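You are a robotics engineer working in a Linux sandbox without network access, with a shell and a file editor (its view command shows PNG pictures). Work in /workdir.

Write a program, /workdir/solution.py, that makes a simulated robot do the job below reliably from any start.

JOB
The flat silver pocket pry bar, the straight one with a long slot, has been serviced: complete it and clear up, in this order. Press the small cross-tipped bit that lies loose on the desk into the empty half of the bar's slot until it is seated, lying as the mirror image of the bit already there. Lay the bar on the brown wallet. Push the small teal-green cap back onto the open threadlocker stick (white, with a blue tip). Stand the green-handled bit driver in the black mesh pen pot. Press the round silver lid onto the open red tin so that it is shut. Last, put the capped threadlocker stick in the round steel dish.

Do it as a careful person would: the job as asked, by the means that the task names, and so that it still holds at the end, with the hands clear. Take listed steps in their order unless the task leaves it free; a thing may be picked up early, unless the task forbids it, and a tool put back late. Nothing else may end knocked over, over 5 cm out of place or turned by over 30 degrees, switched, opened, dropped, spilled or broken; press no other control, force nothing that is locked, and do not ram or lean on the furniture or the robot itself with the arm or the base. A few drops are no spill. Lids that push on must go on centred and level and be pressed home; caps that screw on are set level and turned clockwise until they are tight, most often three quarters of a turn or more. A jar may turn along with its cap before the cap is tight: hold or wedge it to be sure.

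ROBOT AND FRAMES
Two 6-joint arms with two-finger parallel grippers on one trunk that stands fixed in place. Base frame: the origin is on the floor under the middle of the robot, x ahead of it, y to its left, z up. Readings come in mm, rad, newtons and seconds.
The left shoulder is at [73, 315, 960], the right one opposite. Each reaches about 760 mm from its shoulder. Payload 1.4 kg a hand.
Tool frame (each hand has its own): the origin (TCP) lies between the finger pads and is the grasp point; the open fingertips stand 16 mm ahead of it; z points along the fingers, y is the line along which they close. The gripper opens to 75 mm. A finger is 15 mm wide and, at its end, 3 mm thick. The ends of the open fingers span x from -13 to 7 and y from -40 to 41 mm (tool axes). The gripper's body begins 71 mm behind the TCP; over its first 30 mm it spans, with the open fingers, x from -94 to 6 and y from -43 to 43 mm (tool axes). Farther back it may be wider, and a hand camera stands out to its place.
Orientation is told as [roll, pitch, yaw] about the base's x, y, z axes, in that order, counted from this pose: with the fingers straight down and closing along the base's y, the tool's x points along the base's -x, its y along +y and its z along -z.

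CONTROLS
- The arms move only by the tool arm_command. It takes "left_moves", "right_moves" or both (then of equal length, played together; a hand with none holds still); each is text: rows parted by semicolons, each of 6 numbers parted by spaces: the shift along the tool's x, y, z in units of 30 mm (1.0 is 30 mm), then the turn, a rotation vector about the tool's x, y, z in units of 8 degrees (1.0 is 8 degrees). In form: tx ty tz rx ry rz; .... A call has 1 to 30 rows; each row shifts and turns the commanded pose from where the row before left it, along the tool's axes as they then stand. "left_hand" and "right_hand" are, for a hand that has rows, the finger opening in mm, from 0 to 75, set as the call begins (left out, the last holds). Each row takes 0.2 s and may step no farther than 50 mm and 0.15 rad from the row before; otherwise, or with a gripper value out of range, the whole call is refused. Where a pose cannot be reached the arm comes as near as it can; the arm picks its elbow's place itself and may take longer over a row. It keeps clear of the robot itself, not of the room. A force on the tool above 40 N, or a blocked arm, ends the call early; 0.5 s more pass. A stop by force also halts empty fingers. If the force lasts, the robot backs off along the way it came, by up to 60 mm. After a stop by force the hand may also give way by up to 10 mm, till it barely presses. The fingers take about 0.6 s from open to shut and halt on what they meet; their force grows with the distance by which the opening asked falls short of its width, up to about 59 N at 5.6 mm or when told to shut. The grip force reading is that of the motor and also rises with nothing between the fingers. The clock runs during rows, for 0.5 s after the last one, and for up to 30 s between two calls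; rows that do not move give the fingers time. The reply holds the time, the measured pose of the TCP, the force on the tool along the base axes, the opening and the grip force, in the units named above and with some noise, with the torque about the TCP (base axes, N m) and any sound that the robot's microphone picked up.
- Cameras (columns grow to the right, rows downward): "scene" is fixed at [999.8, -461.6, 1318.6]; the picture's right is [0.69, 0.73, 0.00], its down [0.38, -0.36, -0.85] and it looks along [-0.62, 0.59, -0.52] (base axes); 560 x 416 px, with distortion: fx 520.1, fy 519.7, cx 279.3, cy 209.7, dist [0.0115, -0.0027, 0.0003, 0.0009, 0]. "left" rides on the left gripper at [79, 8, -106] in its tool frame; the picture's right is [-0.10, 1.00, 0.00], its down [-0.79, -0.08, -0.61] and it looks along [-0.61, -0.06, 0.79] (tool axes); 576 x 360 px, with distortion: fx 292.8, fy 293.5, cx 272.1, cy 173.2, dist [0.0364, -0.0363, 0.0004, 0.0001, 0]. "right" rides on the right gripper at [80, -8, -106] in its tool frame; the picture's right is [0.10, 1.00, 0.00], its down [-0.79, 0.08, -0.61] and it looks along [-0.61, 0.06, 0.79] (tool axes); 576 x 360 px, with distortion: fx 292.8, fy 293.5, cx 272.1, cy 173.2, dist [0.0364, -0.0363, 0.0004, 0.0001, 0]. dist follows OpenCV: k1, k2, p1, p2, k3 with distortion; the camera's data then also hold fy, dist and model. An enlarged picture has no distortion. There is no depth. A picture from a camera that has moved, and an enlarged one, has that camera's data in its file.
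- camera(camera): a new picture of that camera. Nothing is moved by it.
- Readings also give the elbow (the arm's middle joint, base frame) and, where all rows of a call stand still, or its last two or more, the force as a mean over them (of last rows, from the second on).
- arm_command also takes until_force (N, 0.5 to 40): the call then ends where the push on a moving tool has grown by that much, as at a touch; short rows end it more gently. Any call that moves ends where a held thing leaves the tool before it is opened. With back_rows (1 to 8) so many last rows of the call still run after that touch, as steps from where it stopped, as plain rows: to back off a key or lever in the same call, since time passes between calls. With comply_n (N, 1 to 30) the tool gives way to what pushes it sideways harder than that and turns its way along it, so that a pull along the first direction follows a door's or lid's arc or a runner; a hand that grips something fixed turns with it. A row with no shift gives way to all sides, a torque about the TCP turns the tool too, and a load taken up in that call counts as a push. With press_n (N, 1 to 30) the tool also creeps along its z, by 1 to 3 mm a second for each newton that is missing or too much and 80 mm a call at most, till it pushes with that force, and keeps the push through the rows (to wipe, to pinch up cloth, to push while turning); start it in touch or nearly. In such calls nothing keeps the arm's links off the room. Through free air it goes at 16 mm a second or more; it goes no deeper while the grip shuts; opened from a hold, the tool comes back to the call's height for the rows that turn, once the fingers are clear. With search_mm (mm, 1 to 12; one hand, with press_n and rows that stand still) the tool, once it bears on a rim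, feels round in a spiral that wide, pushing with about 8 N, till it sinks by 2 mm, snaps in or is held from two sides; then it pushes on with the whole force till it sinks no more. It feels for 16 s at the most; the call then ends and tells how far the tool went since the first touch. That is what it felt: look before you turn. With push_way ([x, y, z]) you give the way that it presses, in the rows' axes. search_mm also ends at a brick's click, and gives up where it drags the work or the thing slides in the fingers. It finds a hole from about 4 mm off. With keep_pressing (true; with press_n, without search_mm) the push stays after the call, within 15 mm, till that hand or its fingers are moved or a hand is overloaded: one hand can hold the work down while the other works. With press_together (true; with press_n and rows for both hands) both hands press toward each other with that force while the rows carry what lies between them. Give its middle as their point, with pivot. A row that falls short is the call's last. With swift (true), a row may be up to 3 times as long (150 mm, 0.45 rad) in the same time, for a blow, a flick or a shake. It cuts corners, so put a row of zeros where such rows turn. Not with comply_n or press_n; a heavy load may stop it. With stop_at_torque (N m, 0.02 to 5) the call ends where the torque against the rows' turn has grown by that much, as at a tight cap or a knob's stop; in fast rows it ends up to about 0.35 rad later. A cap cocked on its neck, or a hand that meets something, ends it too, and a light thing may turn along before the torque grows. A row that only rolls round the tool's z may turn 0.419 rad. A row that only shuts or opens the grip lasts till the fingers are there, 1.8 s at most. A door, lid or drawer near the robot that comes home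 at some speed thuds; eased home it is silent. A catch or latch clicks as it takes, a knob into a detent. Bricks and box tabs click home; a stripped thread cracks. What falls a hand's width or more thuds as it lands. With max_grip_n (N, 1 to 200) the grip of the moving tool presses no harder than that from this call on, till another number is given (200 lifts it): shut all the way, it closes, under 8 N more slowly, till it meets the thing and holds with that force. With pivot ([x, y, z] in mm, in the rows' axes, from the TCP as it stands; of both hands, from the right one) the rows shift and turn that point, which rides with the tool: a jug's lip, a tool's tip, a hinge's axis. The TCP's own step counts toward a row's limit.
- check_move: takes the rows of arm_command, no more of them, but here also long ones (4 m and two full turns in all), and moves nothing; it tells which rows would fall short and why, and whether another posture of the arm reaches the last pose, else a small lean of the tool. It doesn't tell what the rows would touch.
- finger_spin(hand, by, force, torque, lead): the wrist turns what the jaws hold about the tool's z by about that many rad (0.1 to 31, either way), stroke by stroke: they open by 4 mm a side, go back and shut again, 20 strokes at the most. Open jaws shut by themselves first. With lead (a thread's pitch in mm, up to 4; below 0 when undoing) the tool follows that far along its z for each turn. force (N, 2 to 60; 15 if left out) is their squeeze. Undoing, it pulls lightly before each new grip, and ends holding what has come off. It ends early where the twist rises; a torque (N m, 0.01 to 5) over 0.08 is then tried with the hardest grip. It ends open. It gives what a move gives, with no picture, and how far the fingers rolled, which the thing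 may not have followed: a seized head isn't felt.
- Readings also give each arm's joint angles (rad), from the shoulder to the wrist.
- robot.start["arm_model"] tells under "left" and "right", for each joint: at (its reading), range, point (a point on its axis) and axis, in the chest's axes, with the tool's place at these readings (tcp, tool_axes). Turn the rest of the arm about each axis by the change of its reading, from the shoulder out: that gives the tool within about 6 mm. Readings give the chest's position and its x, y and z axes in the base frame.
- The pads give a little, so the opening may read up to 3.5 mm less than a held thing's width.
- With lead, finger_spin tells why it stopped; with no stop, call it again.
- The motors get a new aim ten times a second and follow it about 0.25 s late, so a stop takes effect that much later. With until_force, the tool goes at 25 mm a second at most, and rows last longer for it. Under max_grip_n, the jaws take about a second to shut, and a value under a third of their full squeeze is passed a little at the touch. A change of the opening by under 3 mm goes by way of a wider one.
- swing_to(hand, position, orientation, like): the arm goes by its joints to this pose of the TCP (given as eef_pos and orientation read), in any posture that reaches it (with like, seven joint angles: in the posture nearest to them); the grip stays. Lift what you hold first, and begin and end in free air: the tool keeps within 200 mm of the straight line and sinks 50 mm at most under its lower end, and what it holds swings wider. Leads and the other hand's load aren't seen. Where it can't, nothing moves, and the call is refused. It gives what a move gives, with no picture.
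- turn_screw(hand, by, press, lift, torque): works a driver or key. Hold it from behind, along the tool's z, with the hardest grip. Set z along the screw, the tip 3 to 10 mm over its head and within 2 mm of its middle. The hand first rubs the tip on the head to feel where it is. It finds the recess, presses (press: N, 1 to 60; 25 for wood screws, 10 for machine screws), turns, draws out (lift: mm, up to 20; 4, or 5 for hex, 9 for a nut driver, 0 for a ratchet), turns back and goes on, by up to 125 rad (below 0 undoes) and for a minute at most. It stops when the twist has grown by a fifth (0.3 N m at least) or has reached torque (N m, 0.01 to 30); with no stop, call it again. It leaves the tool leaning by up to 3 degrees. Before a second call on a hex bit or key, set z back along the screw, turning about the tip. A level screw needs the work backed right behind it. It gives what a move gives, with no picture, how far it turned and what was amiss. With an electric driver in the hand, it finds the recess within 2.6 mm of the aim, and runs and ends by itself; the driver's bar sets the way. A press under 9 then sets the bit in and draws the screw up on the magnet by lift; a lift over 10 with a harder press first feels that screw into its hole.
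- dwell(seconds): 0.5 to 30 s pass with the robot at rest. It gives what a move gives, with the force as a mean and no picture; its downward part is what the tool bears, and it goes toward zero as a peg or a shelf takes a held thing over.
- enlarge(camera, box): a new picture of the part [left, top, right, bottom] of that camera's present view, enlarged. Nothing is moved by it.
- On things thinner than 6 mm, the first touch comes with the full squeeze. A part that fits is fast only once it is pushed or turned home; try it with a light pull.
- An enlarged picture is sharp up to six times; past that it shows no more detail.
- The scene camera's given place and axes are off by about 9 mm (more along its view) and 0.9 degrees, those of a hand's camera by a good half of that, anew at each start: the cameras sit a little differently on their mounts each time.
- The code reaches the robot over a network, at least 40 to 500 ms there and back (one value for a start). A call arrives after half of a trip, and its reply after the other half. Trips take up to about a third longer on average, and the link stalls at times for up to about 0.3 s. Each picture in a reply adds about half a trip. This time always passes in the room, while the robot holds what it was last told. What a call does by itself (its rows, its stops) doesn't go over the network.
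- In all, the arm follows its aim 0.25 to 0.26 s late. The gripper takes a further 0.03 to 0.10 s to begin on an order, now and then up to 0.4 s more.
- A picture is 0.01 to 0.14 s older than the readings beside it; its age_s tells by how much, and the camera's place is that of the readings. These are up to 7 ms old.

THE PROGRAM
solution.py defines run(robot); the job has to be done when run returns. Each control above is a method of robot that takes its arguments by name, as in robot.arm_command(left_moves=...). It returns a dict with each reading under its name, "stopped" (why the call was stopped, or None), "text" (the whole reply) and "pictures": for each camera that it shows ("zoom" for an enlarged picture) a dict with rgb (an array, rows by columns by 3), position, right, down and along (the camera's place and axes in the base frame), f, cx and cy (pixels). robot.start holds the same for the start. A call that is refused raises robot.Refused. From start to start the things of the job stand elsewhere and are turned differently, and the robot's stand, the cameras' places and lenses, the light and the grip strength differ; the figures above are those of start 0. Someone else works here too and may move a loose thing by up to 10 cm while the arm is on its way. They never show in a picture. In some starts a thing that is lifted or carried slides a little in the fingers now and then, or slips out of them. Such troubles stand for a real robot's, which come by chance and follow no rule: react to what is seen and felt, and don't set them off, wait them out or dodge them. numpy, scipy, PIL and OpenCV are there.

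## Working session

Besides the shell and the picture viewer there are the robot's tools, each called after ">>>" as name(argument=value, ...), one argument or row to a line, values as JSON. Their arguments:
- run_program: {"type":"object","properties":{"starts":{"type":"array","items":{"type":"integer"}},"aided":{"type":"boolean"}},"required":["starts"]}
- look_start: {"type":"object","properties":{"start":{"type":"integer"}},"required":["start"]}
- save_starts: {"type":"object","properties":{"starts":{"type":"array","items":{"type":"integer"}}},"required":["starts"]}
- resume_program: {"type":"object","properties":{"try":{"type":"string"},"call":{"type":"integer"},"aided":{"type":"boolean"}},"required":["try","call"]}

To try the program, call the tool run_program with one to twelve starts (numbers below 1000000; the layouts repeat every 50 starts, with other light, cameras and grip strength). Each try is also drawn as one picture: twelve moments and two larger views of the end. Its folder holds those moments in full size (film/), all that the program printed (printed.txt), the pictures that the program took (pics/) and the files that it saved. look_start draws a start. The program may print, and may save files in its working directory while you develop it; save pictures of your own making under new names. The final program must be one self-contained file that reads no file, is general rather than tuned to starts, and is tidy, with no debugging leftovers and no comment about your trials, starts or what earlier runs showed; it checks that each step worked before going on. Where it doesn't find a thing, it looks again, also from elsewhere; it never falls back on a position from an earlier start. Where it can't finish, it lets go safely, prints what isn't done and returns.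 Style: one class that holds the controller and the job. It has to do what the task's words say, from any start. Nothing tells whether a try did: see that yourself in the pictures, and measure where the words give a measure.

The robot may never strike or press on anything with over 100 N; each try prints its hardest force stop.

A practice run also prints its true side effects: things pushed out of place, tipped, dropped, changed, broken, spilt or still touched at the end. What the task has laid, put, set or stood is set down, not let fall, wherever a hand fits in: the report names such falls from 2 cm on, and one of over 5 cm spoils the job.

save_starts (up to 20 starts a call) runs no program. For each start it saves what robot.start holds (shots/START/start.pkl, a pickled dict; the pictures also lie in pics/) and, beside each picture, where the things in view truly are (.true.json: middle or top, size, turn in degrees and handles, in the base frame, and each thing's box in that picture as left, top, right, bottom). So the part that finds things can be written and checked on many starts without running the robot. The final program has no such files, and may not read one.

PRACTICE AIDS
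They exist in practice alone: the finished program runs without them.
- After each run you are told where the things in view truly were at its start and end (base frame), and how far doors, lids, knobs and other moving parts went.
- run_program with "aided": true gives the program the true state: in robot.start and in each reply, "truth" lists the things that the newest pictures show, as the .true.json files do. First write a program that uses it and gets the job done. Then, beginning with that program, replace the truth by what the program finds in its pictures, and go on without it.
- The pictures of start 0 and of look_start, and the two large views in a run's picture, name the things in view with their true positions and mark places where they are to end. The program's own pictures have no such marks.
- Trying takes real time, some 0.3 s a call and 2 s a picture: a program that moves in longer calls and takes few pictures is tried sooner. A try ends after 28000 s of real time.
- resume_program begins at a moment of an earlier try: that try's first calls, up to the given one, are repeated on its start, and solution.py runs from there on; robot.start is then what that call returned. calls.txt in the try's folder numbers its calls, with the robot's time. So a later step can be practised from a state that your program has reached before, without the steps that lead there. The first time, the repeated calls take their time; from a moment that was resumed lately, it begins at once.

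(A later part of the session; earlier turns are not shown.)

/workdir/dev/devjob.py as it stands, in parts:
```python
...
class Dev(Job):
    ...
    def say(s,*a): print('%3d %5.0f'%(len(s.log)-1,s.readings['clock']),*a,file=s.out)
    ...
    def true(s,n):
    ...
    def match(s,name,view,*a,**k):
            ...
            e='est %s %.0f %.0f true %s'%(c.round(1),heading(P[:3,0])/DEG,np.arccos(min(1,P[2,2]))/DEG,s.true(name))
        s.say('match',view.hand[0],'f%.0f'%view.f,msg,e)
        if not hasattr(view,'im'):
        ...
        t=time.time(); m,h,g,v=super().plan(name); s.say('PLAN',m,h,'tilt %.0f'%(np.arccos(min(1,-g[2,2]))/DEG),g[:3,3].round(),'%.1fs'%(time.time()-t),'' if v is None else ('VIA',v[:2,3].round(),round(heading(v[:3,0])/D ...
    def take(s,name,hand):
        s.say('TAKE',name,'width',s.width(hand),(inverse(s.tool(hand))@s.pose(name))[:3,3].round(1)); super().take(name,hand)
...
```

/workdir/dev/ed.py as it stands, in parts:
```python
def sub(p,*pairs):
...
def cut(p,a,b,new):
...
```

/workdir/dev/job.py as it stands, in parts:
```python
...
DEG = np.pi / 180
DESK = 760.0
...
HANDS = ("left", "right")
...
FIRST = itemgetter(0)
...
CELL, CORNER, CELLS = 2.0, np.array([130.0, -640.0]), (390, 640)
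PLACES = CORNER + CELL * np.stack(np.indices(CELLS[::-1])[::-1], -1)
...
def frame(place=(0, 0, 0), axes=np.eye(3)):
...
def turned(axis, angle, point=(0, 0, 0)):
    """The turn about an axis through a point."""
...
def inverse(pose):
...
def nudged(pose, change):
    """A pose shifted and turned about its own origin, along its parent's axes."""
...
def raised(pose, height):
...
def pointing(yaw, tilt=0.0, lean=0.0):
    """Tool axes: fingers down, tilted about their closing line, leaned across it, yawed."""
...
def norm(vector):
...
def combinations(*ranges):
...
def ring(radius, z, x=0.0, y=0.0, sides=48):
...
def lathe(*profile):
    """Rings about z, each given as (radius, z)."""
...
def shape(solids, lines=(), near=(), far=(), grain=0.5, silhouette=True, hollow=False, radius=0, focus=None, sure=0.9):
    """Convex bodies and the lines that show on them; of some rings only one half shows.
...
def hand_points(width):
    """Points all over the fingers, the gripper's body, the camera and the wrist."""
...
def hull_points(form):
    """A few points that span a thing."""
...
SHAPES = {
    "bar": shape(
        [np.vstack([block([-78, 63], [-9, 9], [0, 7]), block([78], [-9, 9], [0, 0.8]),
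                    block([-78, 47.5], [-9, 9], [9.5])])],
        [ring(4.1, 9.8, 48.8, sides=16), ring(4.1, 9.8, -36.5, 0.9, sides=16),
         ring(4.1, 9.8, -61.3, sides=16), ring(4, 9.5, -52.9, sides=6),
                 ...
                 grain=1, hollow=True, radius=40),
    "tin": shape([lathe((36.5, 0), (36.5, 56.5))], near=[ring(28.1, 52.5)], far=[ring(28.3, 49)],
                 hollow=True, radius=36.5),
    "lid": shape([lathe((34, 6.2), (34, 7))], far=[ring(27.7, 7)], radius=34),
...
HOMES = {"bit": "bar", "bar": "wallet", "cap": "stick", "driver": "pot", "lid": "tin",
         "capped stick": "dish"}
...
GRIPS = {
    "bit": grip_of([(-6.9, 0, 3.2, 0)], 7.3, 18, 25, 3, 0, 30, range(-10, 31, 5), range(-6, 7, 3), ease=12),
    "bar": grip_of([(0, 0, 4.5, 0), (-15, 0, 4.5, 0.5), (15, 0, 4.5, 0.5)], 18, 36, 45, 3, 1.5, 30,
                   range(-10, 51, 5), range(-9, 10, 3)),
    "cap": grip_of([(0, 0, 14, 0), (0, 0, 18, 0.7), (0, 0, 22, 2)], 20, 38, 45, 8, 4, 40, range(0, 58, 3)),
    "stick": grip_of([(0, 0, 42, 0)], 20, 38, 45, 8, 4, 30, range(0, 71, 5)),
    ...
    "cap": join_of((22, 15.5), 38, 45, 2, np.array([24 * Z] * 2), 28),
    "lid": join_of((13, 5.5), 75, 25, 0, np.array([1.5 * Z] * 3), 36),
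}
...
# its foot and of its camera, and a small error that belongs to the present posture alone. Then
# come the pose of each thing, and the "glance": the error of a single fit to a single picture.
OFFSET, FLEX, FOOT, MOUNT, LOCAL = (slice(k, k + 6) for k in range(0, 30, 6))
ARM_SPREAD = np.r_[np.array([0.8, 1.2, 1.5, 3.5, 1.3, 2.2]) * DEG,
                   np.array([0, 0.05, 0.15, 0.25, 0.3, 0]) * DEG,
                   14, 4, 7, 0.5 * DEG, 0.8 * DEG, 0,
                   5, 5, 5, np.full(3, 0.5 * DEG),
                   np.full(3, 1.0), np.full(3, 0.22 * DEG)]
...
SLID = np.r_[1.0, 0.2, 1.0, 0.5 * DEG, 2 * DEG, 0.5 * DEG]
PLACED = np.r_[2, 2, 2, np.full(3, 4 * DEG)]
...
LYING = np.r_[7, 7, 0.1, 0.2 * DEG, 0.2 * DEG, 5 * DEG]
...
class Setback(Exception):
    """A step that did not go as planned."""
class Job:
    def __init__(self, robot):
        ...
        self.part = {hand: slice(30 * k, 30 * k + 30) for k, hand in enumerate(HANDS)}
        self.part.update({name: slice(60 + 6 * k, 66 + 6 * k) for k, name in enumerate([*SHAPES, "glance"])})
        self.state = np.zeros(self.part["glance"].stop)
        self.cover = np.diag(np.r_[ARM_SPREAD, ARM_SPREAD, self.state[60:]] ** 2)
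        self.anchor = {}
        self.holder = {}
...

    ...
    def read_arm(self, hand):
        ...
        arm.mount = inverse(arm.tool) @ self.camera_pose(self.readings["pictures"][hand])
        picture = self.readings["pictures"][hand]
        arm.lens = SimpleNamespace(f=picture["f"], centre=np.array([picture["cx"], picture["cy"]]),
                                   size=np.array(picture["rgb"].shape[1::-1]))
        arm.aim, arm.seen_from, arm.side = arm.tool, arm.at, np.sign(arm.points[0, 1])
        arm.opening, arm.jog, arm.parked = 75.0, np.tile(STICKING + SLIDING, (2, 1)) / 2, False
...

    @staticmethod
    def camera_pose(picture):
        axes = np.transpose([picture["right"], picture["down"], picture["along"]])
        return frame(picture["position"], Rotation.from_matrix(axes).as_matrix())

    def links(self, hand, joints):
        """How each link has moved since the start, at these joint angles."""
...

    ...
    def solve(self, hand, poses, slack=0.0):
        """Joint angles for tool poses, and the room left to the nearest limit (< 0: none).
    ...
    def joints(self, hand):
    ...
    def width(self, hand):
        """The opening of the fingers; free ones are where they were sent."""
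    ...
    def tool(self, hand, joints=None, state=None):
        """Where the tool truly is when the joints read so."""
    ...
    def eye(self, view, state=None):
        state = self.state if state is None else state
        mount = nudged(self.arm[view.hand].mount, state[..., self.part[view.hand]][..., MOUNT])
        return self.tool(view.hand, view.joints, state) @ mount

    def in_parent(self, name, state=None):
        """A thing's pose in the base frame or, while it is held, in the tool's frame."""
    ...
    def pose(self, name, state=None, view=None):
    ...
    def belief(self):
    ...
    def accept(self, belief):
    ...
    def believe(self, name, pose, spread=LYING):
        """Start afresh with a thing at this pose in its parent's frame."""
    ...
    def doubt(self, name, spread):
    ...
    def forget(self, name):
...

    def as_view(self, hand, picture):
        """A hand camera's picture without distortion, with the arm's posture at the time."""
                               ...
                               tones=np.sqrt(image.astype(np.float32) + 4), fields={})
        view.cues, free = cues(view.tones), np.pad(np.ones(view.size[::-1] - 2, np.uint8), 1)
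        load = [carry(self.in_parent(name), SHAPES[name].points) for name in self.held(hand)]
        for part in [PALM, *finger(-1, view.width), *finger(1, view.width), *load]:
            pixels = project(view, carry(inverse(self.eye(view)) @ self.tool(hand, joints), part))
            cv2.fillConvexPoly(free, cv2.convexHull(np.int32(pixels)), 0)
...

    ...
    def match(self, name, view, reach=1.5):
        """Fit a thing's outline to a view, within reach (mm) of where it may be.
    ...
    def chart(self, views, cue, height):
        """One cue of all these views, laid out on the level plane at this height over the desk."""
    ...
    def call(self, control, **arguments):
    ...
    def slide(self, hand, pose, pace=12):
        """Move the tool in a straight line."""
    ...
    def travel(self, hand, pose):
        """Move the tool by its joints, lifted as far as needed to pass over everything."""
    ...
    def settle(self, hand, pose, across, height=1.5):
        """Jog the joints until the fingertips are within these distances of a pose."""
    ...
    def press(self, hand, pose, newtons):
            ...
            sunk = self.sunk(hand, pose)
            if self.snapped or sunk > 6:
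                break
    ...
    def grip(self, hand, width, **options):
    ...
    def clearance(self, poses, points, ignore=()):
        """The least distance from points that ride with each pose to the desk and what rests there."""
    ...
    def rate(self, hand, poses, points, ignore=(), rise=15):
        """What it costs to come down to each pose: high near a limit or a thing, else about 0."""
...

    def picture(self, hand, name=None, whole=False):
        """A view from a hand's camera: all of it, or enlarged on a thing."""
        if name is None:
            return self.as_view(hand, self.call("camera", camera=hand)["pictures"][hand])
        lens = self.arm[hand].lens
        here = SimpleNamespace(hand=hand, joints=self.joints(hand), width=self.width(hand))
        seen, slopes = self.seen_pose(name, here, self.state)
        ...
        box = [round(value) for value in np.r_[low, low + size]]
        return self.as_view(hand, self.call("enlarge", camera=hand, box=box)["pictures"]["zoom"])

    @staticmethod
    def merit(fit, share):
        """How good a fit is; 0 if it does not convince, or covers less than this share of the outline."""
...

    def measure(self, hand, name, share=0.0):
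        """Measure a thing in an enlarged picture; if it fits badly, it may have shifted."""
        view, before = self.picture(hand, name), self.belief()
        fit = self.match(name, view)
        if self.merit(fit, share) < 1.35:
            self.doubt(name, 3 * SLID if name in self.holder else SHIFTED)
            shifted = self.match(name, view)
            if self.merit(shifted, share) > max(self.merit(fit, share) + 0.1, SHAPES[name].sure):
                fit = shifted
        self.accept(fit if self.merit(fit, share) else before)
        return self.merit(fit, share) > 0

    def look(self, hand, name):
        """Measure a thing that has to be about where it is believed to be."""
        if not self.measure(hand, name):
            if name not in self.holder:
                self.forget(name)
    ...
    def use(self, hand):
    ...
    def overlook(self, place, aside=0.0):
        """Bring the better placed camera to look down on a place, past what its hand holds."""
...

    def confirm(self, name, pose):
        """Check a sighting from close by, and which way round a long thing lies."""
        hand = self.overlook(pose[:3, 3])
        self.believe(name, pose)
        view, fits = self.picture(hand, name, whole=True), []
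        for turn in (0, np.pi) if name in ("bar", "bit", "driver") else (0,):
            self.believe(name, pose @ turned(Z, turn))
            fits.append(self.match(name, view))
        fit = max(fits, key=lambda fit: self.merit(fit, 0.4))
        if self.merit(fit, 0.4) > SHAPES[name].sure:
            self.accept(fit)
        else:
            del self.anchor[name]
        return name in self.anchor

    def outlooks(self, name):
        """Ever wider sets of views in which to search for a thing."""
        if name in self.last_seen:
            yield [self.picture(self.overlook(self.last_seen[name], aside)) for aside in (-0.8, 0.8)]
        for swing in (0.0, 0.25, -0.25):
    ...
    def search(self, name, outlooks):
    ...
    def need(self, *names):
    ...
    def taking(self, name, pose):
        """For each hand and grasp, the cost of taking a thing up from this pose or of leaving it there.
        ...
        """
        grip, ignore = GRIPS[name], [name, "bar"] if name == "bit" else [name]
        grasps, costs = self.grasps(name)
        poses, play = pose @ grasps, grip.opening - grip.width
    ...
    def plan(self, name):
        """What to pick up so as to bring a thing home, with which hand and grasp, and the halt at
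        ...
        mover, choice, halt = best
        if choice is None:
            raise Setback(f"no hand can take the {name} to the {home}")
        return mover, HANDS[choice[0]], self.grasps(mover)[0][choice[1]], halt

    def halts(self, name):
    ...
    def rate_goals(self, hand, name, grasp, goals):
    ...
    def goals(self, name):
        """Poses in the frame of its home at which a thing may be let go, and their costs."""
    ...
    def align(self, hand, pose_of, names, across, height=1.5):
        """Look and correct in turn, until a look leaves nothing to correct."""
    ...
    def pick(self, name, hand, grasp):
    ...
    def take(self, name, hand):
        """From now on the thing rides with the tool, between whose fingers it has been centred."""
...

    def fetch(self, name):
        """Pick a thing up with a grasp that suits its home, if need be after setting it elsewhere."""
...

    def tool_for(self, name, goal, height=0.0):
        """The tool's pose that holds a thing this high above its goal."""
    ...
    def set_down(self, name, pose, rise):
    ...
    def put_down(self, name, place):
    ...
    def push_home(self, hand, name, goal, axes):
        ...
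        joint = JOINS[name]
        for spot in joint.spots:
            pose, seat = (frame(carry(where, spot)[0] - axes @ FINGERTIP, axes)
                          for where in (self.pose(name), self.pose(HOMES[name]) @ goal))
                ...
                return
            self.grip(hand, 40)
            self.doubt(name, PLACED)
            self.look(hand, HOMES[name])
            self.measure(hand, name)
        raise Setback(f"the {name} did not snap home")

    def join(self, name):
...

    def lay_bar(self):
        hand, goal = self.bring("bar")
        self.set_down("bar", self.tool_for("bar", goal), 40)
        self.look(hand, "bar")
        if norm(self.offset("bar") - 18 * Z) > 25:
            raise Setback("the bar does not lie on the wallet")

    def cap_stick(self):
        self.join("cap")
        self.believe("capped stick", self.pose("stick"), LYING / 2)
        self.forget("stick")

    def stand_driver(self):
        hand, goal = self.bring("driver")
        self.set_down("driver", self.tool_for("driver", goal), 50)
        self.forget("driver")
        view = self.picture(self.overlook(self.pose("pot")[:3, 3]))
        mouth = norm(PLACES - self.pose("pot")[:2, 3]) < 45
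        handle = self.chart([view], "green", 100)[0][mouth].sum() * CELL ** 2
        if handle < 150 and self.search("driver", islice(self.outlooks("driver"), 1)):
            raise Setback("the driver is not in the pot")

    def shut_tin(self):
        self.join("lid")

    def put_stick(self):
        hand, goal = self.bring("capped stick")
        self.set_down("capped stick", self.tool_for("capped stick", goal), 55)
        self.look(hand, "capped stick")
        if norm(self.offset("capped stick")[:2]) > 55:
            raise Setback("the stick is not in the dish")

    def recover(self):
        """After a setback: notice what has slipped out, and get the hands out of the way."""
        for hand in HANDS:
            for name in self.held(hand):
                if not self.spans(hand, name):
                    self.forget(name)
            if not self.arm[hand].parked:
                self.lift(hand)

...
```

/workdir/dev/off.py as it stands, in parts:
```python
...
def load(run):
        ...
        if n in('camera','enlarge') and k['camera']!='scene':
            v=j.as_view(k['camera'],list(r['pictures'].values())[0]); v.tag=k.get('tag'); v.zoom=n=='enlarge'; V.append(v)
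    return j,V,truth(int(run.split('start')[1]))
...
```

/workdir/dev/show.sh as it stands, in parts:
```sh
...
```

View /workdir/view/m.png

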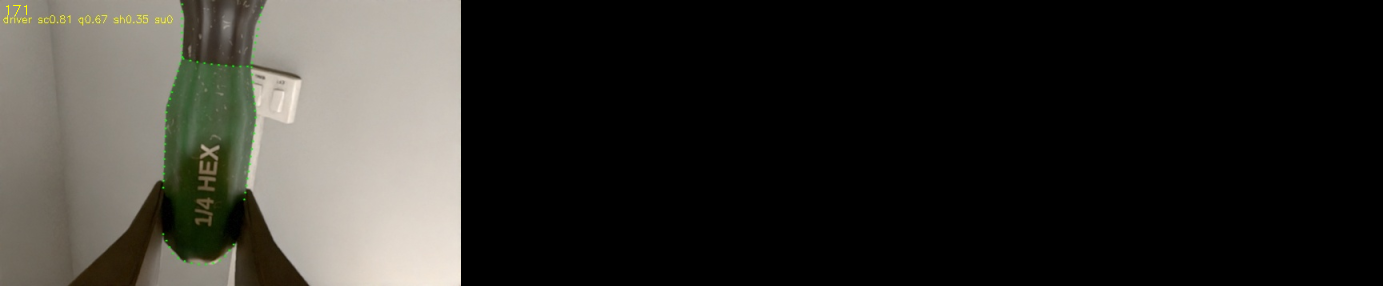

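```bash
cd /workdir/dev; python - <<'E'
from ed import *
sub('20_shapes.py',
 ('''shape([lathe((36.5, 0), (36.5, 56.5))], near=[ring(28.1, 52.5)], far=[ring(28.3, 49)],
                 hollow=True, radius=36.5),''',
  '''shape([lathe((37, 0), (37, 57))], [ring(37, 56)], [ring(36.25, 48.7), ring(36.25, 7.1)], [ring(27, 51.4)],
                 grain=0.4, silhouette=False, hollow=True, radius=37),'''),
 ('''np.array([1.5 * Z] * 3), 36),''','''np.array([1.5 * Z] * 3), 36),'''))
sub('30_model.py',
 ('''come the pose of each thing, and the "glance": the error of a single fit to a single picture.''',
  '''come the poses of the scene camera and of each thing, and the "glance": the error of a single
# fit to a single picture.'''),
 ('''TAKEN = ''','''SCENE_SPREAD = np.r_[np.full(3, 10.0), np.full(3, 0.9 * DEG)]
TAKEN = '''),
 ('''        self.part.update({name: slice(60 + 6 * k, 66 + 6 * k) for k, name in enumerate([*SHAPES, "glance"])})
        self.state = np.zeros(self.part["glance"].stop)
        self.cover = np.diag(np.r_[ARM_SPREAD, ARM_SPREAD, self.state[60:]] ** 2)
''','''        self.part |= {name: slice(60 + 6 * k, 66 + 6 * k) for k, name in enumerate(["scene", *SHAPES, "glance"])}
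        self.state = np.zeros(self.part["glance"].stop)
        self.cover = np.diag(np.r_[ARM_SPREAD, ARM_SPREAD, SCENE_SPREAD, self.state[66:]] ** 2)
        self.scene = self.camera_pose(self.readings["pictures"]["scene"])
        self.lens = {camera: self.lens_of(picture) for camera, picture in self.readings["pictures"].items()}
'''),
 ('''        picture = self.readings["pictures"][hand]
        arm.lens = SimpleNamespace(f=picture["f"], centre=np.array([picture["cx"], picture["cy"]]),
                                   size=np.array(picture["rgb"].shape[1::-1]))
''',''),
 ('''    def links(self, hand, joints):''','''    @staticmethod
    def lens_of(picture):
        return SimpleNamespace(f=picture["f"], centre=np.array([picture["cx"], picture["cy"]]),
                               size=np.array(picture["rgb"].shape[1::-1]))

    def links(self, hand, joints):'''),
 ('''        state = self.state if state is None else state
        mount = nudged(''','''        state = self.state if state is None else state
        if view.camera == "scene":
            return nudged(self.scene, state[..., self.part["scene"]])
        mount = nudged('''))
cut('40_see.py','    def as_view','        view.cues, free','''    def as_view(self, hand, camera, picture):
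        """A picture without distortion, with the posture of the working hand at the time."""
        view, image = self.lens_of(picture), picture["rgb"]
        if "dist" in picture:
            lens, plain = (np.array([[view.f, 0, picture["cx"]], [0, fy, picture["cy"]], [0, 0, 1]])
                           for fy in (picture["fy"], view.f))
            maps = cv2.initUndistortRectifyMap(lens, np.array(picture["dist"], float), None, plain,
                                               image.shape[1::-1], cv2.CV_32FC1)
            image = cv2.remap(image, *maps, cv2.INTER_CUBIC, borderMode=cv2.BORDER_REPLICATE)
        view.hand, view.camera, view.width, view.joints = hand, camera, self.width(hand), self.joints(hand)
        if camera == hand:
            view.joints = self.solve(hand, self.camera_pose(picture) @ inverse(self.arm[hand].mount))[0]
        view.rgb, view.tones, view.fields = image, np.sqrt(image.astype(np.float32) + 4), {}
''')
sub('40_see.py',('self.tool(hand, joints), part))','self.tool(hand, view.joints), part))'))
sub('50_move.py',('if self.snapped or sunk > 6:','if self.snapped or sunk > 4 + force / 4:'))
sub('60_look.py',
 ('''    def picture(self, hand, name=None, whole=False):
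        """A view from a hand's camera: all of it, or enlarged on a thing."""
        if name is None:
            return self.as_view(hand, self.call("camera", camera=hand)["pictures"][hand])
        lens = self.arm[hand].lens
        here = SimpleNamespace(hand=hand, joints''','''    def picture(self, hand, name=None, camera=None, whole=False):
        """A view, as a rule from the hand's own camera: all of it, or enlarged on a thing."""
        camera = camera or hand
        if name is None:
            return self.as_view(hand, camera, self.call("camera", camera=camera)["pictures"][camera])
        lens = self.lens[camera]
        here = SimpleNamespace(hand=hand, camera=camera, joints'''),
 ('self.as_view(hand, self.call("enlarge", camera=hand, box=box)','self.as_view(hand, camera, self.call("enlarge", camera=camera, box=box)'),
 ('''    def merit(fit, share):''','''    def merit(fit, share=0.0):'''),
 ('''    def measure(self, hand, name, share=0.0):''','''    def measure(self, hand, name, camera=None):'''),
 ('view, before = self.picture(hand, name), self.belief()','view, before = self.picture(hand, name, camera), self.belief()'),
 ('''        if self.merit(fit, share) < 1.35:''','''        if self.merit(fit) < 1.35:'''),
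 ('''            if self.merit(shifted, share) > max(self.merit(fit, share) + 0.1, SHAPES[name].sure):''','''            if self.merit(shifted) > max(self.merit(fit) + 0.1, SHAPES[name].sure):'''),
 ('''        self.accept(fit if self.merit(fit, share) else before)
        return self.merit(fit, share) > 0''','''        self.accept(fit if self.merit(fit) else before)
        return self.merit(fit) > 0'''),
 ('''    def look(self, hand, name):''','''    def look(self, hand, name, camera=None):'''),
 ('''        if not self.measure(hand, name):
            if name not in''','''        if not self.measure(hand, name, camera):
            if name not in'''))
cut('60_look.py','    def confirm','    def outlooks','''    def confirm(self, name, pose):
        """Check a sighting from close by, if in doubt from other sides too, and which way round it lies."""
        for aside in (0.0, 0.9, -0.9):
            hand = self.overlook(pose[:3, 3], aside)
            self.believe(name, pose)
            view, fits = self.picture(hand, name, whole=True), []
            for turn in (0, np.pi) if name in ("bar", "bit", "driver") else (0,):
                self.believe(name, pose @ turned(Z, turn))
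                fits.append(self.match(name, view))
            merit, fit = max(((self.merit(fit, 0.4), fit) for fit in fits), key=FIRST)
            if merit > SHAPES[name].sure:
                self.accept(fit)
                return True
            del self.anchor[name]
            if not merit:
                break
        return False

''')
sub('70_handle.py',
 ('''        grip, ignore = GRIPS[name], [name, "bar"] if name == "bit" else [name]
''','''        grip, ignore = GRIPS[name], [name, HOMES.get(name)] if pose[2, 3] > DESK + 2 else [name]
'''))
cut('70_handle.py','    def fetch','    def tool_for','''    def rake(self, name):
        """Draw a flat thing that lies too far off toward an arm, with the fingers as a rake."""
        form, opening = SHAPES[name], min(SHAPES[name].half[0], 55)
        yaw, tilt, far = combinations([-90 * DEG, 90 * DEG], np.arange(15, 51, 5) * DEG, [25, 40, 55])
        starts = turned(Z, yaw) @ frame([form.half[1] + 12, 0, 2.5]) @ pointing(0.0, tilt) @ frame([-7, 0, -16])
        drawn = self.pose(name) @ frame(np.outer(-far * np.sin(yaw), Y))
        crowded = self.clearance(drawn, hull_points(form), [name, "desk"]) < 15
        costs = np.array([self.rate(hand, self.pose(name) @ starts, hand_points(opening), [name]) + tilt
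                          + norm(drawn[:, :3, 3] - arm.points[0]) / 15 for hand, arm in self.arm.items()])
        costs[:, crowded] = np.inf
        if np.isfinite(costs.min()):
            side, best = divmod(costs.argmin(), len(far))
            hand = HANDS[side]
            self.use(hand)
            self.grip(hand, opening)
            self.travel(hand, raised(self.pose(name) @ starts[best], 45))
            self.look(hand, name)
            self.align(hand, lambda: raised(self.pose(name) @ starts[best], 15), [name], 2.5, 3)
            self.settle(hand, self.pose(name) @ starts[best], 3, 1.2)
            self.slide(hand, drawn[best] @ frame(-12 * np.sin(yaw[best]) * Y) @ starts[best], 5)
            self.slide(hand, raised(self.tool(hand), 30), 8)
            self.believe(name, drawn[best])
            self.look(hand, name)

    def fetch(self, name):
        """Pick a thing up with a grasp that suits its home, if need be after setting it elsewhere."""
        for thing in {name, HOMES[name]} & {"bar", "bit"}:
            if self.taking(thing, self.pose(thing)).min() > 8:
                self.rake(thing)
        for _ in range(3):
            mover, hand, grasp, halt = self.plan(name)
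            self.pick(mover, hand, grasp)
            if halt is None:
                return
            self.put_down(mover, halt)
        raise Setback(f"no grasp of the {name} suits the {HOMES[name]}")

    def hold(self, name):
        """Have a thing, and nothing else, in a hand and know how it sits there; gives the hand."""
        for other in set(self.holder) - {name}:
            self.put_down(other, self.taken_at[other])
        self.need(name, HOMES[name])
        if name not in self.holder:
            self.fetch(name)
        hand = self.holder[name]
        self.doubt(name, SLID)
        if not self.measure(hand, name):
            self.put_down(name, self.taken_at[name])
            raise Setback(f"the {name} sits badly in the hand")
        return hand

    def hover(self, name):
        """Carry a held thing above its home; gives the goal."""
        hand, (goals, costs) = self.holder[name], self.goals(name)
        costs = costs + self.rate_goals(hand, name, inverse(self.in_parent(name)), goals)
        if np.isinf(costs.min()):
            self.put_down(name, self.taken_at[name])
            raise Setback(f"the {name} cannot be taken to the {HOMES[name]} as it is held")
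        self.use(hand)
        self.travel(hand, self.tool_for(name, goals[costs.argmin()], GRIPS[name].rise))
        self.doubt(name, SLID)
        self.look(hand, name)
        return goals[costs.argmin()]

    def bring(self, name):
        """Fetch a thing, carry it above its home and measure both; gives the hand and the goal."""
        hand, goal = self.hold(name), self.hover(name)
        self.look(hand, HOMES[name])
        return hand, goal

''')
sub('70_handle.py',
 ('''        for spot in joint.spots:
            pose, seat''','''        for count, spot in enumerate(joint.spots):
            if count or name != "bit":
                self.grip(hand, max(self.width(hand), 40))
                self.look(hand, HOMES[name])
                self.measure(hand, name)
            pose, seat'''),
 ('''            self.grip(hand, 40)
            self.doubt(name, PLACED)
            self.look(hand, HOMES[name])
            self.measure(hand, name)
''','''            self.doubt(name, PLACED)
'''),
 ('''        if choice is None:
            raise''','''        if choice is None:
            self.forget(name)
            self.forget(home)
            raise'''))
cut('80_job.py','    def lay_bar','    def recover','''    def lay_bar(self):
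        hand, goal = self.bring("bar")
        self.set_down("bar", self.tool_for("bar", goal), 40)
        self.look(hand, "bar")
        self.look(hand, "wallet")
        if norm(self.offset("bar") - 18 * Z) > 25:
            raise Setback("the bar does not lie on the wallet")

    def cap_stick(self):
        self.join("cap")
        self.believe("capped stick", self.pose("stick"), LYING / 2)
        self.forget("stick")

    def stand_driver(self):
        """The hand's own camera loses sight of the pot, so the scene camera keeps an eye on it."""
        hand = self.hold("driver")
        self.look(self.overlook(self.pose("pot")[:3, 3]), "pot")
        watched = self.measure(hand, "pot", "scene")
        goal = self.hover("driver")
        if watched:
            self.look(hand, "pot", "scene")
            self.measure(hand, "driver", "scene")
        self.set_down("driver", self.tool_for("driver", goal), 50)
        self.check_inside("driver", "green", 100, 150)

    def shut_tin(self):
        self.join("lid")

    def put_stick(self):
        hand, goal = self.bring("capped stick")
        self.set_down("capped stick", self.tool_for("capped stick", goal), 55)
        self.check_inside("capped stick", "teal", 50, 100)

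    def check_inside(self, name, colour, height, area):
        """Look down into a thing's home for its colour; if too little shows, it must not lie outside."""
        home = HOMES[name]
        self.forget(name)
        hand = self.overlook(self.pose(home)[:3, 3])
        self.measure(hand, home)
        mouth = norm(PLACES - self.pose(home)[:2, 3]) < SHAPES[home].radius + 5
        shown = self.chart([self.picture(hand)], colour, height)[0][mouth].sum() * CELL ** 2
        if shown < area and self.search(name, islice(self.outlooks(name), 2)):
            raise Setback(f"the {name} is not in the {home}")

''')
sub('/workdir/dev/devjob.py',("s.say('match',view.hand[0],","s.say('match',view.camera[0],"),
 ("    def take(s,name,hand):","    def rake(s,name):\n        s.say('RAKE',name,s.true(name)); super().rake(name); s.say('raked',s.true(name))\n    def chart(s,views,cue,height):\n        c=super().chart(views,cue,height)\n        if height in(100,50): s.say('colour',cue,round(float(c.sum()*4)))\n        return c\n    def take(s,name,hand):"))
sub('/workdir/dev/off.py',("j.as_view(k['camera'],list","j.as_view(k['camera'],k['camera'],list"))
E
python build.py; python -m pyflakes job.py 2>/dev/null; cp stub.py ../solution.py; python -c "
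import pickle; s=pickle.load(open('/workdir/shots/0/start.pkl','rb')); print(s['pictures'].keys())"
```

```text
dict_keys(['scene', 'right', 'left'])
```

>>> run_program(
  starts=[0,2,6,14],
  aided=true,
)

```text
start 0: the program ran to its end; ended at 1403 s after 832 calls; force stops 0; side effects: none; picture: runs/020_start0/film.png
truly, at the start (base frame, mm): pocket pry bar middle [530.0, 460.0, 764.0], turned -47.0 degrees; wallet middle [559.0, 301.0, 769.0], turned 126.0 degrees; threadlocker stick middle [561.0, -23.0, 794.0], turned -52.0 degrees; magnetic bit handle middle [425.0, -75.0, 771.0], turned 25.0 degrees; pen pot middle [684.0, -133.0, 809.0], turned -46.0 degrees; lever-lid tin middle [384.0, 211.0, 789.0], turned -51.0 degrees; steel parts dish middle [691.0, 145.0, 781.0], turned 147.0 degrees; vernier calliper middle [124.0, 693.0, 763.0], turned -45.0 degrees; calliper slide middle [99.0, 734.0, 764.0], slid to -0.0 (shut 0.0, open 100.0); pry bar cover plate middle [522.0, 468.0, 768.0], turned -47.0 degrees; flat bit middle [523.0, 468.0, 766.0], turned -47.0 degrees; polishing cloth middle [353.0, 892.0, 761.0]; cross bit middle [459.0, 332.0, 763.0], turned -45.0 degrees; bunch of keys middle [629.0, 615.0, 763.0], turned -15.0 degrees; kitchen scale middle [109.0, 964.0, 769.0], turned -43.0 degrees; tin lid middle [276.0, 177.0, 764.0], turned -45.0 degrees
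truly, at the end (base frame, mm): pocket pry bar middle [558.0, 303.0, 782.0], turned -53.0 degrees; wallet middle [559.0, 300.0, 769.0], turned 126.0 degrees; threadlocker stick middle [557.0, -20.0, 794.0], turned -52.0 degrees; magnetic bit handle middle [674.0, -130.0, 823.0], turned -15.0 degrees; pen pot middle [684.0, -133.0, 809.0], turned -46.0 degrees; lever-lid tin middle [397.0, 243.0, 789.0], turned -46.0 degrees; steel parts dish middle [691.0, 145.0, 781.0], turned 147.0 degrees; tin lid middle [402.0, 240.0, 818.0], turned 11.0 degrees; pry bar cover plate middle [551.0, 312.0, 786.0], turned -53.0 degrees; flat bit middle [552.0, 311.0, 784.0], turned -53.0 degrees; cross bit middle [572.0, 284.0, 785.0], turned -53.0 degrees; bunch of keys middle [629.0, 615.0, 763.0], turned -15.0 degrees; vernier calliper middle [124.0, 693.0, 763.0], turned -45.0 degrees; calliper slide middle [99.0, 734.0, 764.0], slid to -0.0 (shut 0.0, open 100.0); coin middle [686.0, 693.0, 761.0], turned -45.0 degrees; wristwatch middle [743.0, 474.0, 765.0], turned -48.0 degrees
truly, parts that move: calliper slide slides from 0 (shut) to 100 (open) mm: -0 at the start, -0 to -0 on the way, -0 at the end
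the lid did not snap home
the lid was not caught
the lid is not where it was
the lid is nowhere to be seen
the lid is nowhere to be seen
the lid is nowhere to be seen
the lid is nowhere to be seen
Not done: shut the tin; put the stick in the dish

start 2: the program ran to its end; ended at 371 s after 247 calls; force stops 0; side effects: none; picture: runs/020_start2/film.png
truly, at the start (base frame, mm): pocket pry bar middle [618.0, 250.0, 764.0], turned -92.0 degrees; wallet middle [487.0, 106.0, 769.0], turned -87.0 degrees; threadlocker stick middle [393.0, 24.0, 794.0], turned -92.0 degrees; magnetic bit handle middle [232.0, 65.0, 771.0], turned -80.0 degrees; pen pot middle [339.0, -214.0, 809.0], turned -104.0 degrees; lever-lid tin middle [352.0, 125.0, 789.0], turned 130.0 degrees; steel parts dish middle [609.0, -93.0, 781.0], turned 95.0 degrees; tin lid middle [320.0, 230.0, 764.0], turned -90.0 degrees; left cross screw middle [526.0, -314.0, 777.0], turned -84.0 degrees; right cross screw middle [529.0, -338.0, 777.0], turned -84.0 degrees; cross bit middle [477.0, 210.0, 763.0], turned -90.0 degrees; screw test block middle [530.0, -350.0, 770.0], turned -84.0 degrees; threadlocker cap middle [397.0, -100.0, 772.0], turned -90.0 degrees; pry bar cover plate middle [618.0, 262.0, 768.0], turned -92.0 degrees; flat bit middle [618.0, 261.0, 766.0], turned -92.0 degrees; marker pen middle [590.0, -450.0, 769.0], turned 2.0 degrees
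truly, at the end (base frame, mm): pocket pry bar middle [567.0, 253.0, 764.0], turned -93.0 degrees; wallet middle [487.0, 106.0, 769.0], turned -87.0 degrees; threadlocker stick middle [393.0, 24.0, 794.0], turned -92.0 degrees; magnetic bit handle middle [232.0, 65.0, 771.0], turned -80.0 degrees; pen pot middle [339.0, -214.0, 809.0], turned -104.0 degrees; lever-lid tin middle [352.0, 125.0, 789.0], turned 130.0 degrees; steel parts dish middle [609.0, -93.0, 781.0], turned 95.0 degrees; right slotted screw middle [534.0, -386.0, 777.0], turned -84.0 degrees; left slotted screw middle [531.0, -362.0, 777.0], turned -84.0 degrees; pencil middle [580.0, -485.0, 764.0], turned -4.0 degrees; screw test block middle [530.0, -350.0, 770.0], turned -84.0 degrees; right cross screw middle [529.0, -338.0, 777.0], turned -84.0 degrees; left cross screw middle [526.0, -314.0, 777.0], turned -84.0 degrees; marker pen middle [590.0, -450.0, 769.0], turned 2.0 degrees; vernier calliper middle [495.0, 702.0, 763.0], turned -90.0 degrees; calliper slide middle [507.0, 749.0, 764.0], slid to -0.0 (shut 0.0, open 100.0)
truly, parts that move: calliper slide slides from 0 (shut) to 100 (open) mm: -0 at the start, -0 to -0 on the way, -0 at the end
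the bit cannot be taken to the bar as it is held
the bit cannot be taken to the bar as it is held
the bit sits badly in the hand
the bit cannot be taken to the bar as it is held
the bit cannot be taken to the bar as it is held
the bit cannot be taken to the bar as it is held
the bit cannot be taken to the bar as it is held
Not done: press the bit into the bar; lay the bar on the wallet; cap the stick; stand the driver in the pot; shut the tin; put the stick in the dish

start 6: the program ran to its end; ended at 525 s after 297 calls; force stops 0; side effects: none; picture: runs/020_start6/film.png
truly, at the start (base frame, mm): pocket pry bar middle [601.0, 300.0, 764.0], turned -92.0 degrees; wallet middle [524.0, 115.0, 769.0], turned -126.0 degrees; threadlocker stick middle [402.0, -15.0, 794.0], turned -95.0 degrees; magnetic bit handle middle [258.0, 53.0, 771.0], turned -68.0 degrees; pen pot middle [441.0, -260.0, 809.0], turned 34.0 degrees; lever-lid tin middle [378.0, 83.0, 789.0], turned 71.0 degrees; steel parts dish middle [543.0, -81.0, 781.0], turned -15.0 degrees; tin lid middle [370.0, 280.0, 764.0], turned -90.0 degrees; cross bit middle [461.0, 260.0, 763.0], turned -90.0 degrees; right cross screw middle [579.0, -288.0, 777.0], turned -84.0 degrees; left cross screw middle [576.0, -264.0, 777.0], turned -84.0 degrees; left slotted screw middle [581.0, -312.0, 777.0], turned -84.0 degrees; screw test block middle [580.0, -300.0, 770.0], turned -84.0 degrees; right slotted screw middle [584.0, -336.0, 777.0], turned -84.0 degrees; pry bar cover plate middle [601.0, 312.0, 768.0], turned -92.0 degrees; flat bit middle [601.0, 311.0, 766.0], turned -92.0 degrees
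truly, at the end (base frame, mm): pocket pry bar middle [601.0, 300.0, 764.0], turned -92.0 degrees; wallet middle [524.0, 115.0, 769.0], turned -126.0 degrees; threadlocker stick middle [402.0, -15.0, 794.0], turned -95.0 degrees; magnetic bit handle middle [258.0, 53.0, 771.0], turned -68.0 degrees; pen pot middle [441.0, -260.0, 809.0], turned 34.0 degrees; lever-lid tin middle [378.0, 83.0, 789.0], turned 71.0 degrees; steel parts dish middle [543.0, -81.0, 781.0], turned -15.0 degrees; tin lid middle [370.0, 280.0, 764.0], turned -90.0 degrees; cross bit middle [443.0, 244.0, 763.0], turned -90.0 degrees; right slotted screw middle [584.0, -336.0, 777.0], turned -84.0 degrees; left slotted screw middle [581.0, -312.0, 777.0], turned -84.0 degrees; pencil middle [630.0, -435.0, 764.0], turned -4.0 degrees; screw test block middle [580.0, -300.0, 770.0], turned -84.0 degrees; right cross screw middle [579.0, -288.0, 777.0], turned -84.0 degrees; pry bar cover plate middle [602.0, 312.0, 768.0], turned -92.0 degrees; marker pen middle [640.0, -400.0, 769.0], turned 2.0 degrees
the bit sits badly in the hand
the bit is not where it was
the bit cannot be taken to the bar as it is held
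the bit cannot be taken to the bar as it is held
the bit cannot be taken to the bar as it is held
the bit cannot be taken to the bar as it is held
the bit sits badly in the hand
Not done: press the bit into the bar; lay the bar on the wallet; cap the stick; stand the driver in the pot; shut the tin; put the stick in the dish

start 14: the program ran to its end; ended at 497 s after 304 calls; force stops 0; side effects: none; picture: runs/020_start14/film.png
truly, at the start (base frame, mm): pocket pry bar middle [486.0, 345.0, 764.0], turned -47.0 degrees; wallet middle [565.0, 199.0, 769.0], turned -104.0 degrees; threadlocker stick middle [389.0, -8.0, 794.0], turned 57.0 degrees; magnetic bit handle middle [494.0, -40.0, 771.0], turned -163.0 degrees; pen pot middle [665.0, -252.0, 809.0], turned 6.0 degrees; lever-lid tin middle [401.0, 97.0, 789.0], turned 28.0 degrees; steel parts dish middle [639.0, 47.0, 781.0], turned 41.0 degrees; cross bit middle [416.0, 218.0, 763.0], turned -45.0 degrees; pry bar cover plate middle [478.0, 354.0, 768.0], turned -47.0 degrees; flat bit middle [479.0, 353.0, 766.0], turned -47.0 degrees; socket-end screw middle [445.0, 390.0, 767.0], turned -47.0 degrees; tip-end screw middle [520.0, 309.0, 767.0], turned -47.0 degrees; tin lid middle [276.0, 106.0, 764.0], turned -45.0 degrees; threadlocker cap middle [578.0, -58.0, 772.0], turned -45.0 degrees; bunch of keys middle [629.0, 544.0, 763.0], turned -15.0 degrees; wristwatch middle [743.0, 403.0, 765.0], turned -48.0 degrees
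truly, at the end (base frame, mm): pocket pry bar middle [562.0, 201.0, 782.0], turned 60.0 degrees; wallet middle [565.0, 199.0, 769.0], turned -105.0 degrees; threadlocker stick middle [639.0, 48.0, 808.0], turned 83.0 degrees; magnetic bit handle middle [667.0, -255.0, 825.0], turned 149.0 degrees; pen pot middle [665.0, -252.0, 809.0], turned 6.0 degrees; lever-lid tin middle [401.0, 97.0, 789.0], turned 27.0 degrees; steel parts dish middle [639.0, 47.0, 781.0], turned 41.0 degrees; vernier calliper middle [81.0, 579.0, 763.0], turned -45.0 degrees; bunch of keys middle [629.0, 544.0, 763.0], turned -15.0 degrees; calliper slide middle [56.0, 621.0, 764.0], slid to -0.0 (shut 0.0, open 100.0); tip-end screw middle [586.0, 243.0, 785.0], turned 60.0 degrees; polishing cloth middle [353.0, 821.0, 761.0]; cross bit middle [574.0, 221.0, 785.0], turned 60.0 degrees; flat bit middle [557.0, 191.0, 784.0], turned 60.0 degrees; pry bar cover plate middle [556.0, 190.0, 786.0], turned 60.0 degrees; notch screw middle [544.0, 170.0, 785.0], turned 60.0 degrees
truly, parts that move: calliper slide slides from 0 (shut) to 100 (open) mm: -0 at the start, -0 to -0 on the way, -0 at the end
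All done.
```

```bash
cd /workdir; grep -n "STEP" runs/020_start0/out.txt; a=$(grep "STEP shut" runs/020_start0/out.txt | awk '{print $1}'); dev/show.sh 020_start0 $a $((a+130)) | grep -v "F \[" | head -75
```

```text
10: 32    64 STEP seat_bit
43: 69   114 STEP lay_bar
62: 94   146 STEP cap_stick
94:146   215 STEP stand_driver
144:260   443 STEP shut_tin
260 l f1085 driver sc0.27 q0.28 sh0.90 su16 [702. 495.6 771.5] -53 0 T [674 -130 823] -15 108
260 l f1085 driver sc0.32 q0.29 sh0.90 su12 [691. 502.5 771.5] 129 0 T [674 -130 823] -15 108
260 STEP shut_tin
260 PLAN lid left tilt 15 [-2. 1. 19.] 0.2s 
263 l f692 lid sc0.96 q0.83 sh1.00 su2 [273.1 175.9 763.5] -0 0 T [276 177 764] -45 0
264 settle 1 from [-3.5 3.1 -32.5] to [-0.3 0.6 -0.6] [-0.2 -0.6 -0.2]
265 l f788 lid sc0.93 q0.90 sh1.00 su1 [273.3 176.2 763.5] -0 0 T [276 177 764] -45 0
267 settle 2 from [0.5 1. -0.1] to [-0.4 0.3 -1.6] [-0.8 -0.6 0.6]
268 l f806 lid sc0.94 q0.90 sh1.00 su1 [273.3 176.1 763.5] -0 0 T [276 177 764] -45 0
269 settle 1 from [-0.5 0.1 -13. ] to [-0.6 0.5 -0.3] [-0.5 -0.5 -0. ]
270 l f794 lid sc0.90 q0.91 sh1.00 su0 [273.4 176.1 763.5] -0 0 T [276 177 764] -45 0
271 TAKE lid width 68.9 [2.7 -0. 18.1]
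273 l f723 lid sc0.86 q0.91 sh0.94 su0 [274.1 176. 780.5] -0 1 T [277 177 780] -45 0
275 l f759 lid sc0.82 q0.91 sh0.94 su1 [384.8 209.9 848.3] 61 1 T [387 212 850] 16 0
276 l f635 tin sc0.81 q0.82 sh0.59 su1 [382.5 209.8 788.5] 0 0 T [384 211 789] -51 0
279 settle 3 from [-2.5 -0.1 -18.8] to [0. 0.2 -0.5] [-0.3 -1.5 0.2]
280 l f799 lid sc0.82 q0.90 sh0.94 su0 [382.5 209.6 831.2] 60 2 T [384 213 832] 15 1
281 l f570 tin sc0.76 q0.66 sh0.62 su2 [382.6 209.5 788.5] 0 0 T [384 211 789] -51 0
287 settle 6 from [0.2 -0.7 -0.5] to [0.4 -0.4 -0.1] [0.2 -0.5 -0.1]
288 l f806 lid sc0.83 q0.88 sh0.94 su0 [382.5 209.7 830.8] 60 0 T [384 212 831] 15 0
289 l f572 tin sc0.75 q0.70 sh0.63 su0 [382.7 209.5 788.5] 0 0 T [384 211 789] -51 0
290 settle 1 from [0.4 -0.2 -7.6] to [-0.7 0.5 0.4] [-0.1 -0.6 -0. ]
291 l f806 lid sc0.83 q0.89 sh0.94 su0 [383.5 208.8 822.9] 60 1 T [386 212 823] 15 0
292 l f543 tin sc0.67 q0.30 sh0.62 su13 [382.1 209.2 788.5] 0 0 T [384 211 789] -51 0
292 l f543 tin sc0.70 q0.59 sh0.61 su0 [382.6 208.8 788.5] -0 0 T [384 211 789] -51 0
300 settle 8 from [-0.8 -0.3 0.4] to [-2.7 1.2 -3.7] [-0.7 -2.8 -0.8]
301 l f806 lid sc0.84 q0.92 sh0.94 su3 [384.6 207.9 826.8] 61 3 T [387 211 827] 16 2
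302 l f554 tin sc0.72 q0.63 sh0.61 su0 [382.7 208.9 788.5] -0 0 T [384 211 789] -51 0
302 l f554 tin sc0.73 q0.49 sh0.61 su1 [382.2 208.1 788.5] 0 0 T [384 211 789] -51 0
310 settle 8 from [-2.3 1.5 -3.4] to [-2.4 0.6 -3.1] [-0.9 -2.5 -0.5]
311 l f806 lid sc0.83 q0.91 sh0.95 su2 [384.8 208.2 826.2] 60 2 T [387 211 827] 15 2
312 l f557 tin sc0.71 q0.61 sh0.61 su0 [382.8 208.9 788.5] -0 0 T [384 211 789] -52 0
312 l f557 tin sc0.72 q0.63 sh0.62 su0 [382.9 208.9 788.5] -2 0 T [384 211 789] -52 0
317 settle 5 from [-2.2 0.7 -3.1] to [-0.4 0.2 -0.7] [-0.8 -0.7 -0.2]
322 descend True
322 RELEASE lid [2. -1.6 54.2]
327 l f642 tin sc0.80 q0.68 sh0.55 su4 [382.5 209.2 788.5] -0 0 T [383 213 789] -52 0
328 l f666 lid sc0.79 q0.75 sh1.00 su2 [383.7 207.5 818.1] 60 4 T [387 210 818] 15 5
339 settle 9 from [-2.5 1.4 -7.7] to [0.8 0.8 0.2] [-0.4 -0.4 -0.5]
342 descend True
350 settle 8 from [-4.3 3.8 -1. ] to [-1.3 0.9 -0.8] [-1. -0.2 1.5]
360 press None
363 l f620 tin sc0.87 q0.79 sh0.57 su1 [381.7 210.2 788.5] -0 0 T [384 213 789] -51 0
364 l f678 lid sc0.72 q0.55 sh0.87 su2 [383.3 206.3 817.9] 60 8 T [388 210 818] 14 8
364 l f678 lid sc0.69 q0.71 sh0.86 su1 [384.5 206.8 817.8] 60 7 T [388 210 818] 14 8
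368 settle 2 from [-1.7 1.4 -7.6] to [-0.6 0.8 -0.8] [-0. -1. 0.5]
371 descend True
380 settle 9 from [-7. 5.5 -1. ] to [-2.1 1.6 -1.9] [-0.5 -0.7 0.4]
390 press None
```

```bash
cd /workdir; cat dev/jogs.py; python dev/jogs.py 020_start0 289 323
```

```text
import sys,pickle,numpy as np
sys.path.insert(0,'/workdir/dev')
import job as J
run,a,b=sys.argv[1],int(sys.argv[2]),int(sys.argv[3])
L=pickle.load(open(f'/workdir/runs/{run}/log.pkl','rb'))
class R: start=L[0][2]
j=J.Job(R)
np.set_printoptions(precision=2,suppress=True,linewidth=200)
for i in range(a,b):
    c,k,r,aim=L[i]
    if c!='arm_command': print(i,c); continue
    h='left' if 'left_moves' in k else 'right'
    j.readings.update(r); q=j.joints(h); qa=j.solve(h,aim[h])[0]
    print(i,h[0],(q/J.DEG),'aim-q',((qa-q)/J.DEG),'F',r[h+'_wrist_force'], [l for l in r['text'].split('\n') if 'short' in l or 'near' in l or 'clear' in l][:1])
289 enlarge
290 l [ 16.71  17.79 116.23  34.36 101.79  46.32] aim-q [ 0.17 -0.1   1.32 -1.15  0.43 -0.13] F [-0.7, 0.1, 1.6] []
291 enlarge
292 enlarge
293 l [ 16.73  17.89 115.61  35.17 101.19  45.86] aim-q [-0.02 -0.1   0.61 -0.79  0.33 -0.2 ] F [-1.6, 0.8, 0.9] []
294 l [ 16.71  18.57 114.86  35.95 101.3   45.82] aim-q [ 0.01 -0.49  0.75 -0.76  0.29  0.04] F [-2.7, 1.2, -0.3] []
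295 l [ 16.72  18.71 114.44  36.23 101.62  45.99] aim-q [-0.01 -0.14  0.42 -0.26 -0.06 -0.17] F [-0.8, 1.7, 0.2] []
296 l [ 16.74  19.48 113.8   37.1  101.62  46.04] aim-q [-0.02 -0.56  0.63 -0.64  0.   -0.04] F [-2.1, -0.2, 0.3] []
297 l [ 16.8   19.44 113.79  37.32 101.62  45.91] aim-q [-0.06  0.04  0.01 -0.2  -0.01  0.08] F [-2.1, 1.0, -1.0] []
298 l [ 16.79  19.53 113.56  37.54 101.89  47.25] aim-q [ 0.   -0.08  0.22 -0.2   0.08 -0.  ] F [-2.3, 0.9, -0.8] []
299 l [ 16.84  19.6  113.14  38.07 101.91  46.94] aim-q [-0.05 -0.07  0.41 -0.51 -0.01 -0.1 ] F [-3.0, 0.8, -0.1] []
300 l [ 16.89  19.57 112.64  38.53 101.93  46.81] aim-q [-0.05  0.03  0.49 -0.44 -0.02 -0.2 ] F [-0.7, 0.9, 0.6] []
301 enlarge
302 enlarge
303 l [ 16.71  20.42 112.04  39.12 101.98  47.19] aim-q [ 0.17 -0.31  0.6  -0.57  0.28  0.09] F [-1.9, 1.3, -0.9] []
304 l [ 16.73  20.83 111.32  39.7  101.33  46.46] aim-q [-0.01 -0.4   0.71 -0.57  0.45 -0.07] F [-3.6, 1.2, 0.1] []
305 l [ 16.82  17.51 116.32  34.57 101.82  46.66] aim-q [-0.09 -0.3   0.51 -0.74  0.   -0.2 ] F [-1.8, 0.4, -0.1] []
306 l [ 16.88  17.63 115.76  35.21 102.32  47.52] aim-q [-0.06 -0.11  0.56 -0.62 -0.19 -0.26] F [-1.2, 0.7, 0.4] []
307 l [ 16.89  18.17 115.08  35.87 102.31  47.53] aim-q [-0.01 -0.25  0.67 -0.64  0.   -0.01] F [-3.9, 1.8, -0.1] []
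308 l [ 16.86  18.87 114.41  36.35 102.23  47.34] aim-q [ 0.03 -0.46  0.67 -0.46  0.08 -0.08] F [-3.6, 1.5, -0.7] []
309 l [ 16.81  19.18 113.79  36.8  101.44  45.16] aim-q [ 0.05 -0.3   0.61 -0.44  0.41  0.22] F [-1.2, 0.1, -0.7] []
310 l [ 16.8   19.48 112.86  38.23 102.01  46.53] aim-q [ 0.01 -0.3   0.92 -0.97 -0.07 -0.19] F [-2.7, 1.5, 0.2] []
311 enlarge
312 enlarge
313 l [ 16.79  20.08 112.38  38.66 101.96  46.89] aim-q [ 0.01 -0.13  0.47 -0.41  0.05 -0.13] F [-3.2, 2.1, -0.5] []
314 l [ 16.86  20.71 111.47  39.57 101.94  46.47] aim-q [-0.08 -0.4   0.91 -0.89  0.02 -0.03] F [-0.9, 0.8, -0.5] []
315 l [ 16.94  17.56 116.57  34.26 101.96  45.78] aim-q [-0.08 -0.31  0.21 -0.5  -0.02 -0.06] F [-2.3, 0.4, -1.1] []
316 l [ 16.91  17.59 115.96  34.16 101.78  45.17] aim-q [ 0.03 -0.03  0.61 -0.31  0.18 -0.02] F [-4.0, 2.8, 0.3] []
317 l [ 17.04  18.05 115.47  35.35 102.41  46.37] aim-q [-0.13 -0.23  0.48 -0.61 -0.29 -0.27] F [-3.6, 1.0, -0.7] []
318 l [ 16.7   18.03 116.15  33.68 101.55  46.16] aim-q [-0.14 -0.83  1.54 -1.22 -0.11 -0.49] F [4.3, -2.8, 0.4] []
319 l [ 16.82  18.07 116.44  33.16 101.5   45.74] aim-q [-0.12 -0.03  1.24 -0.87  0.04 -0.6 ] F [0.7, -0.8, 1.5] []
320 l [ 16.76  18.04 116.83  32.68 101.56  45.77] aim-q [ 0.06  0.03  1.13 -0.79  0.62 -0.03] F [1.0, 0.0, 0.8] []
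321 l [ 16.79  18.15 116.97  32.52 101.64  45.81] aim-q [-0.03 -0.1   1.4  -1.22  0.44 -0.04] F [-0.9, -0.4, 1.4] []
322 l [ 16.8   18.19 117.08  32.29 101.56  45.8 ] aim-q [-0.01 -0.04  1.44 -1.26  0.58  0.01] F [0.5, -0.1, 2.8] []
```

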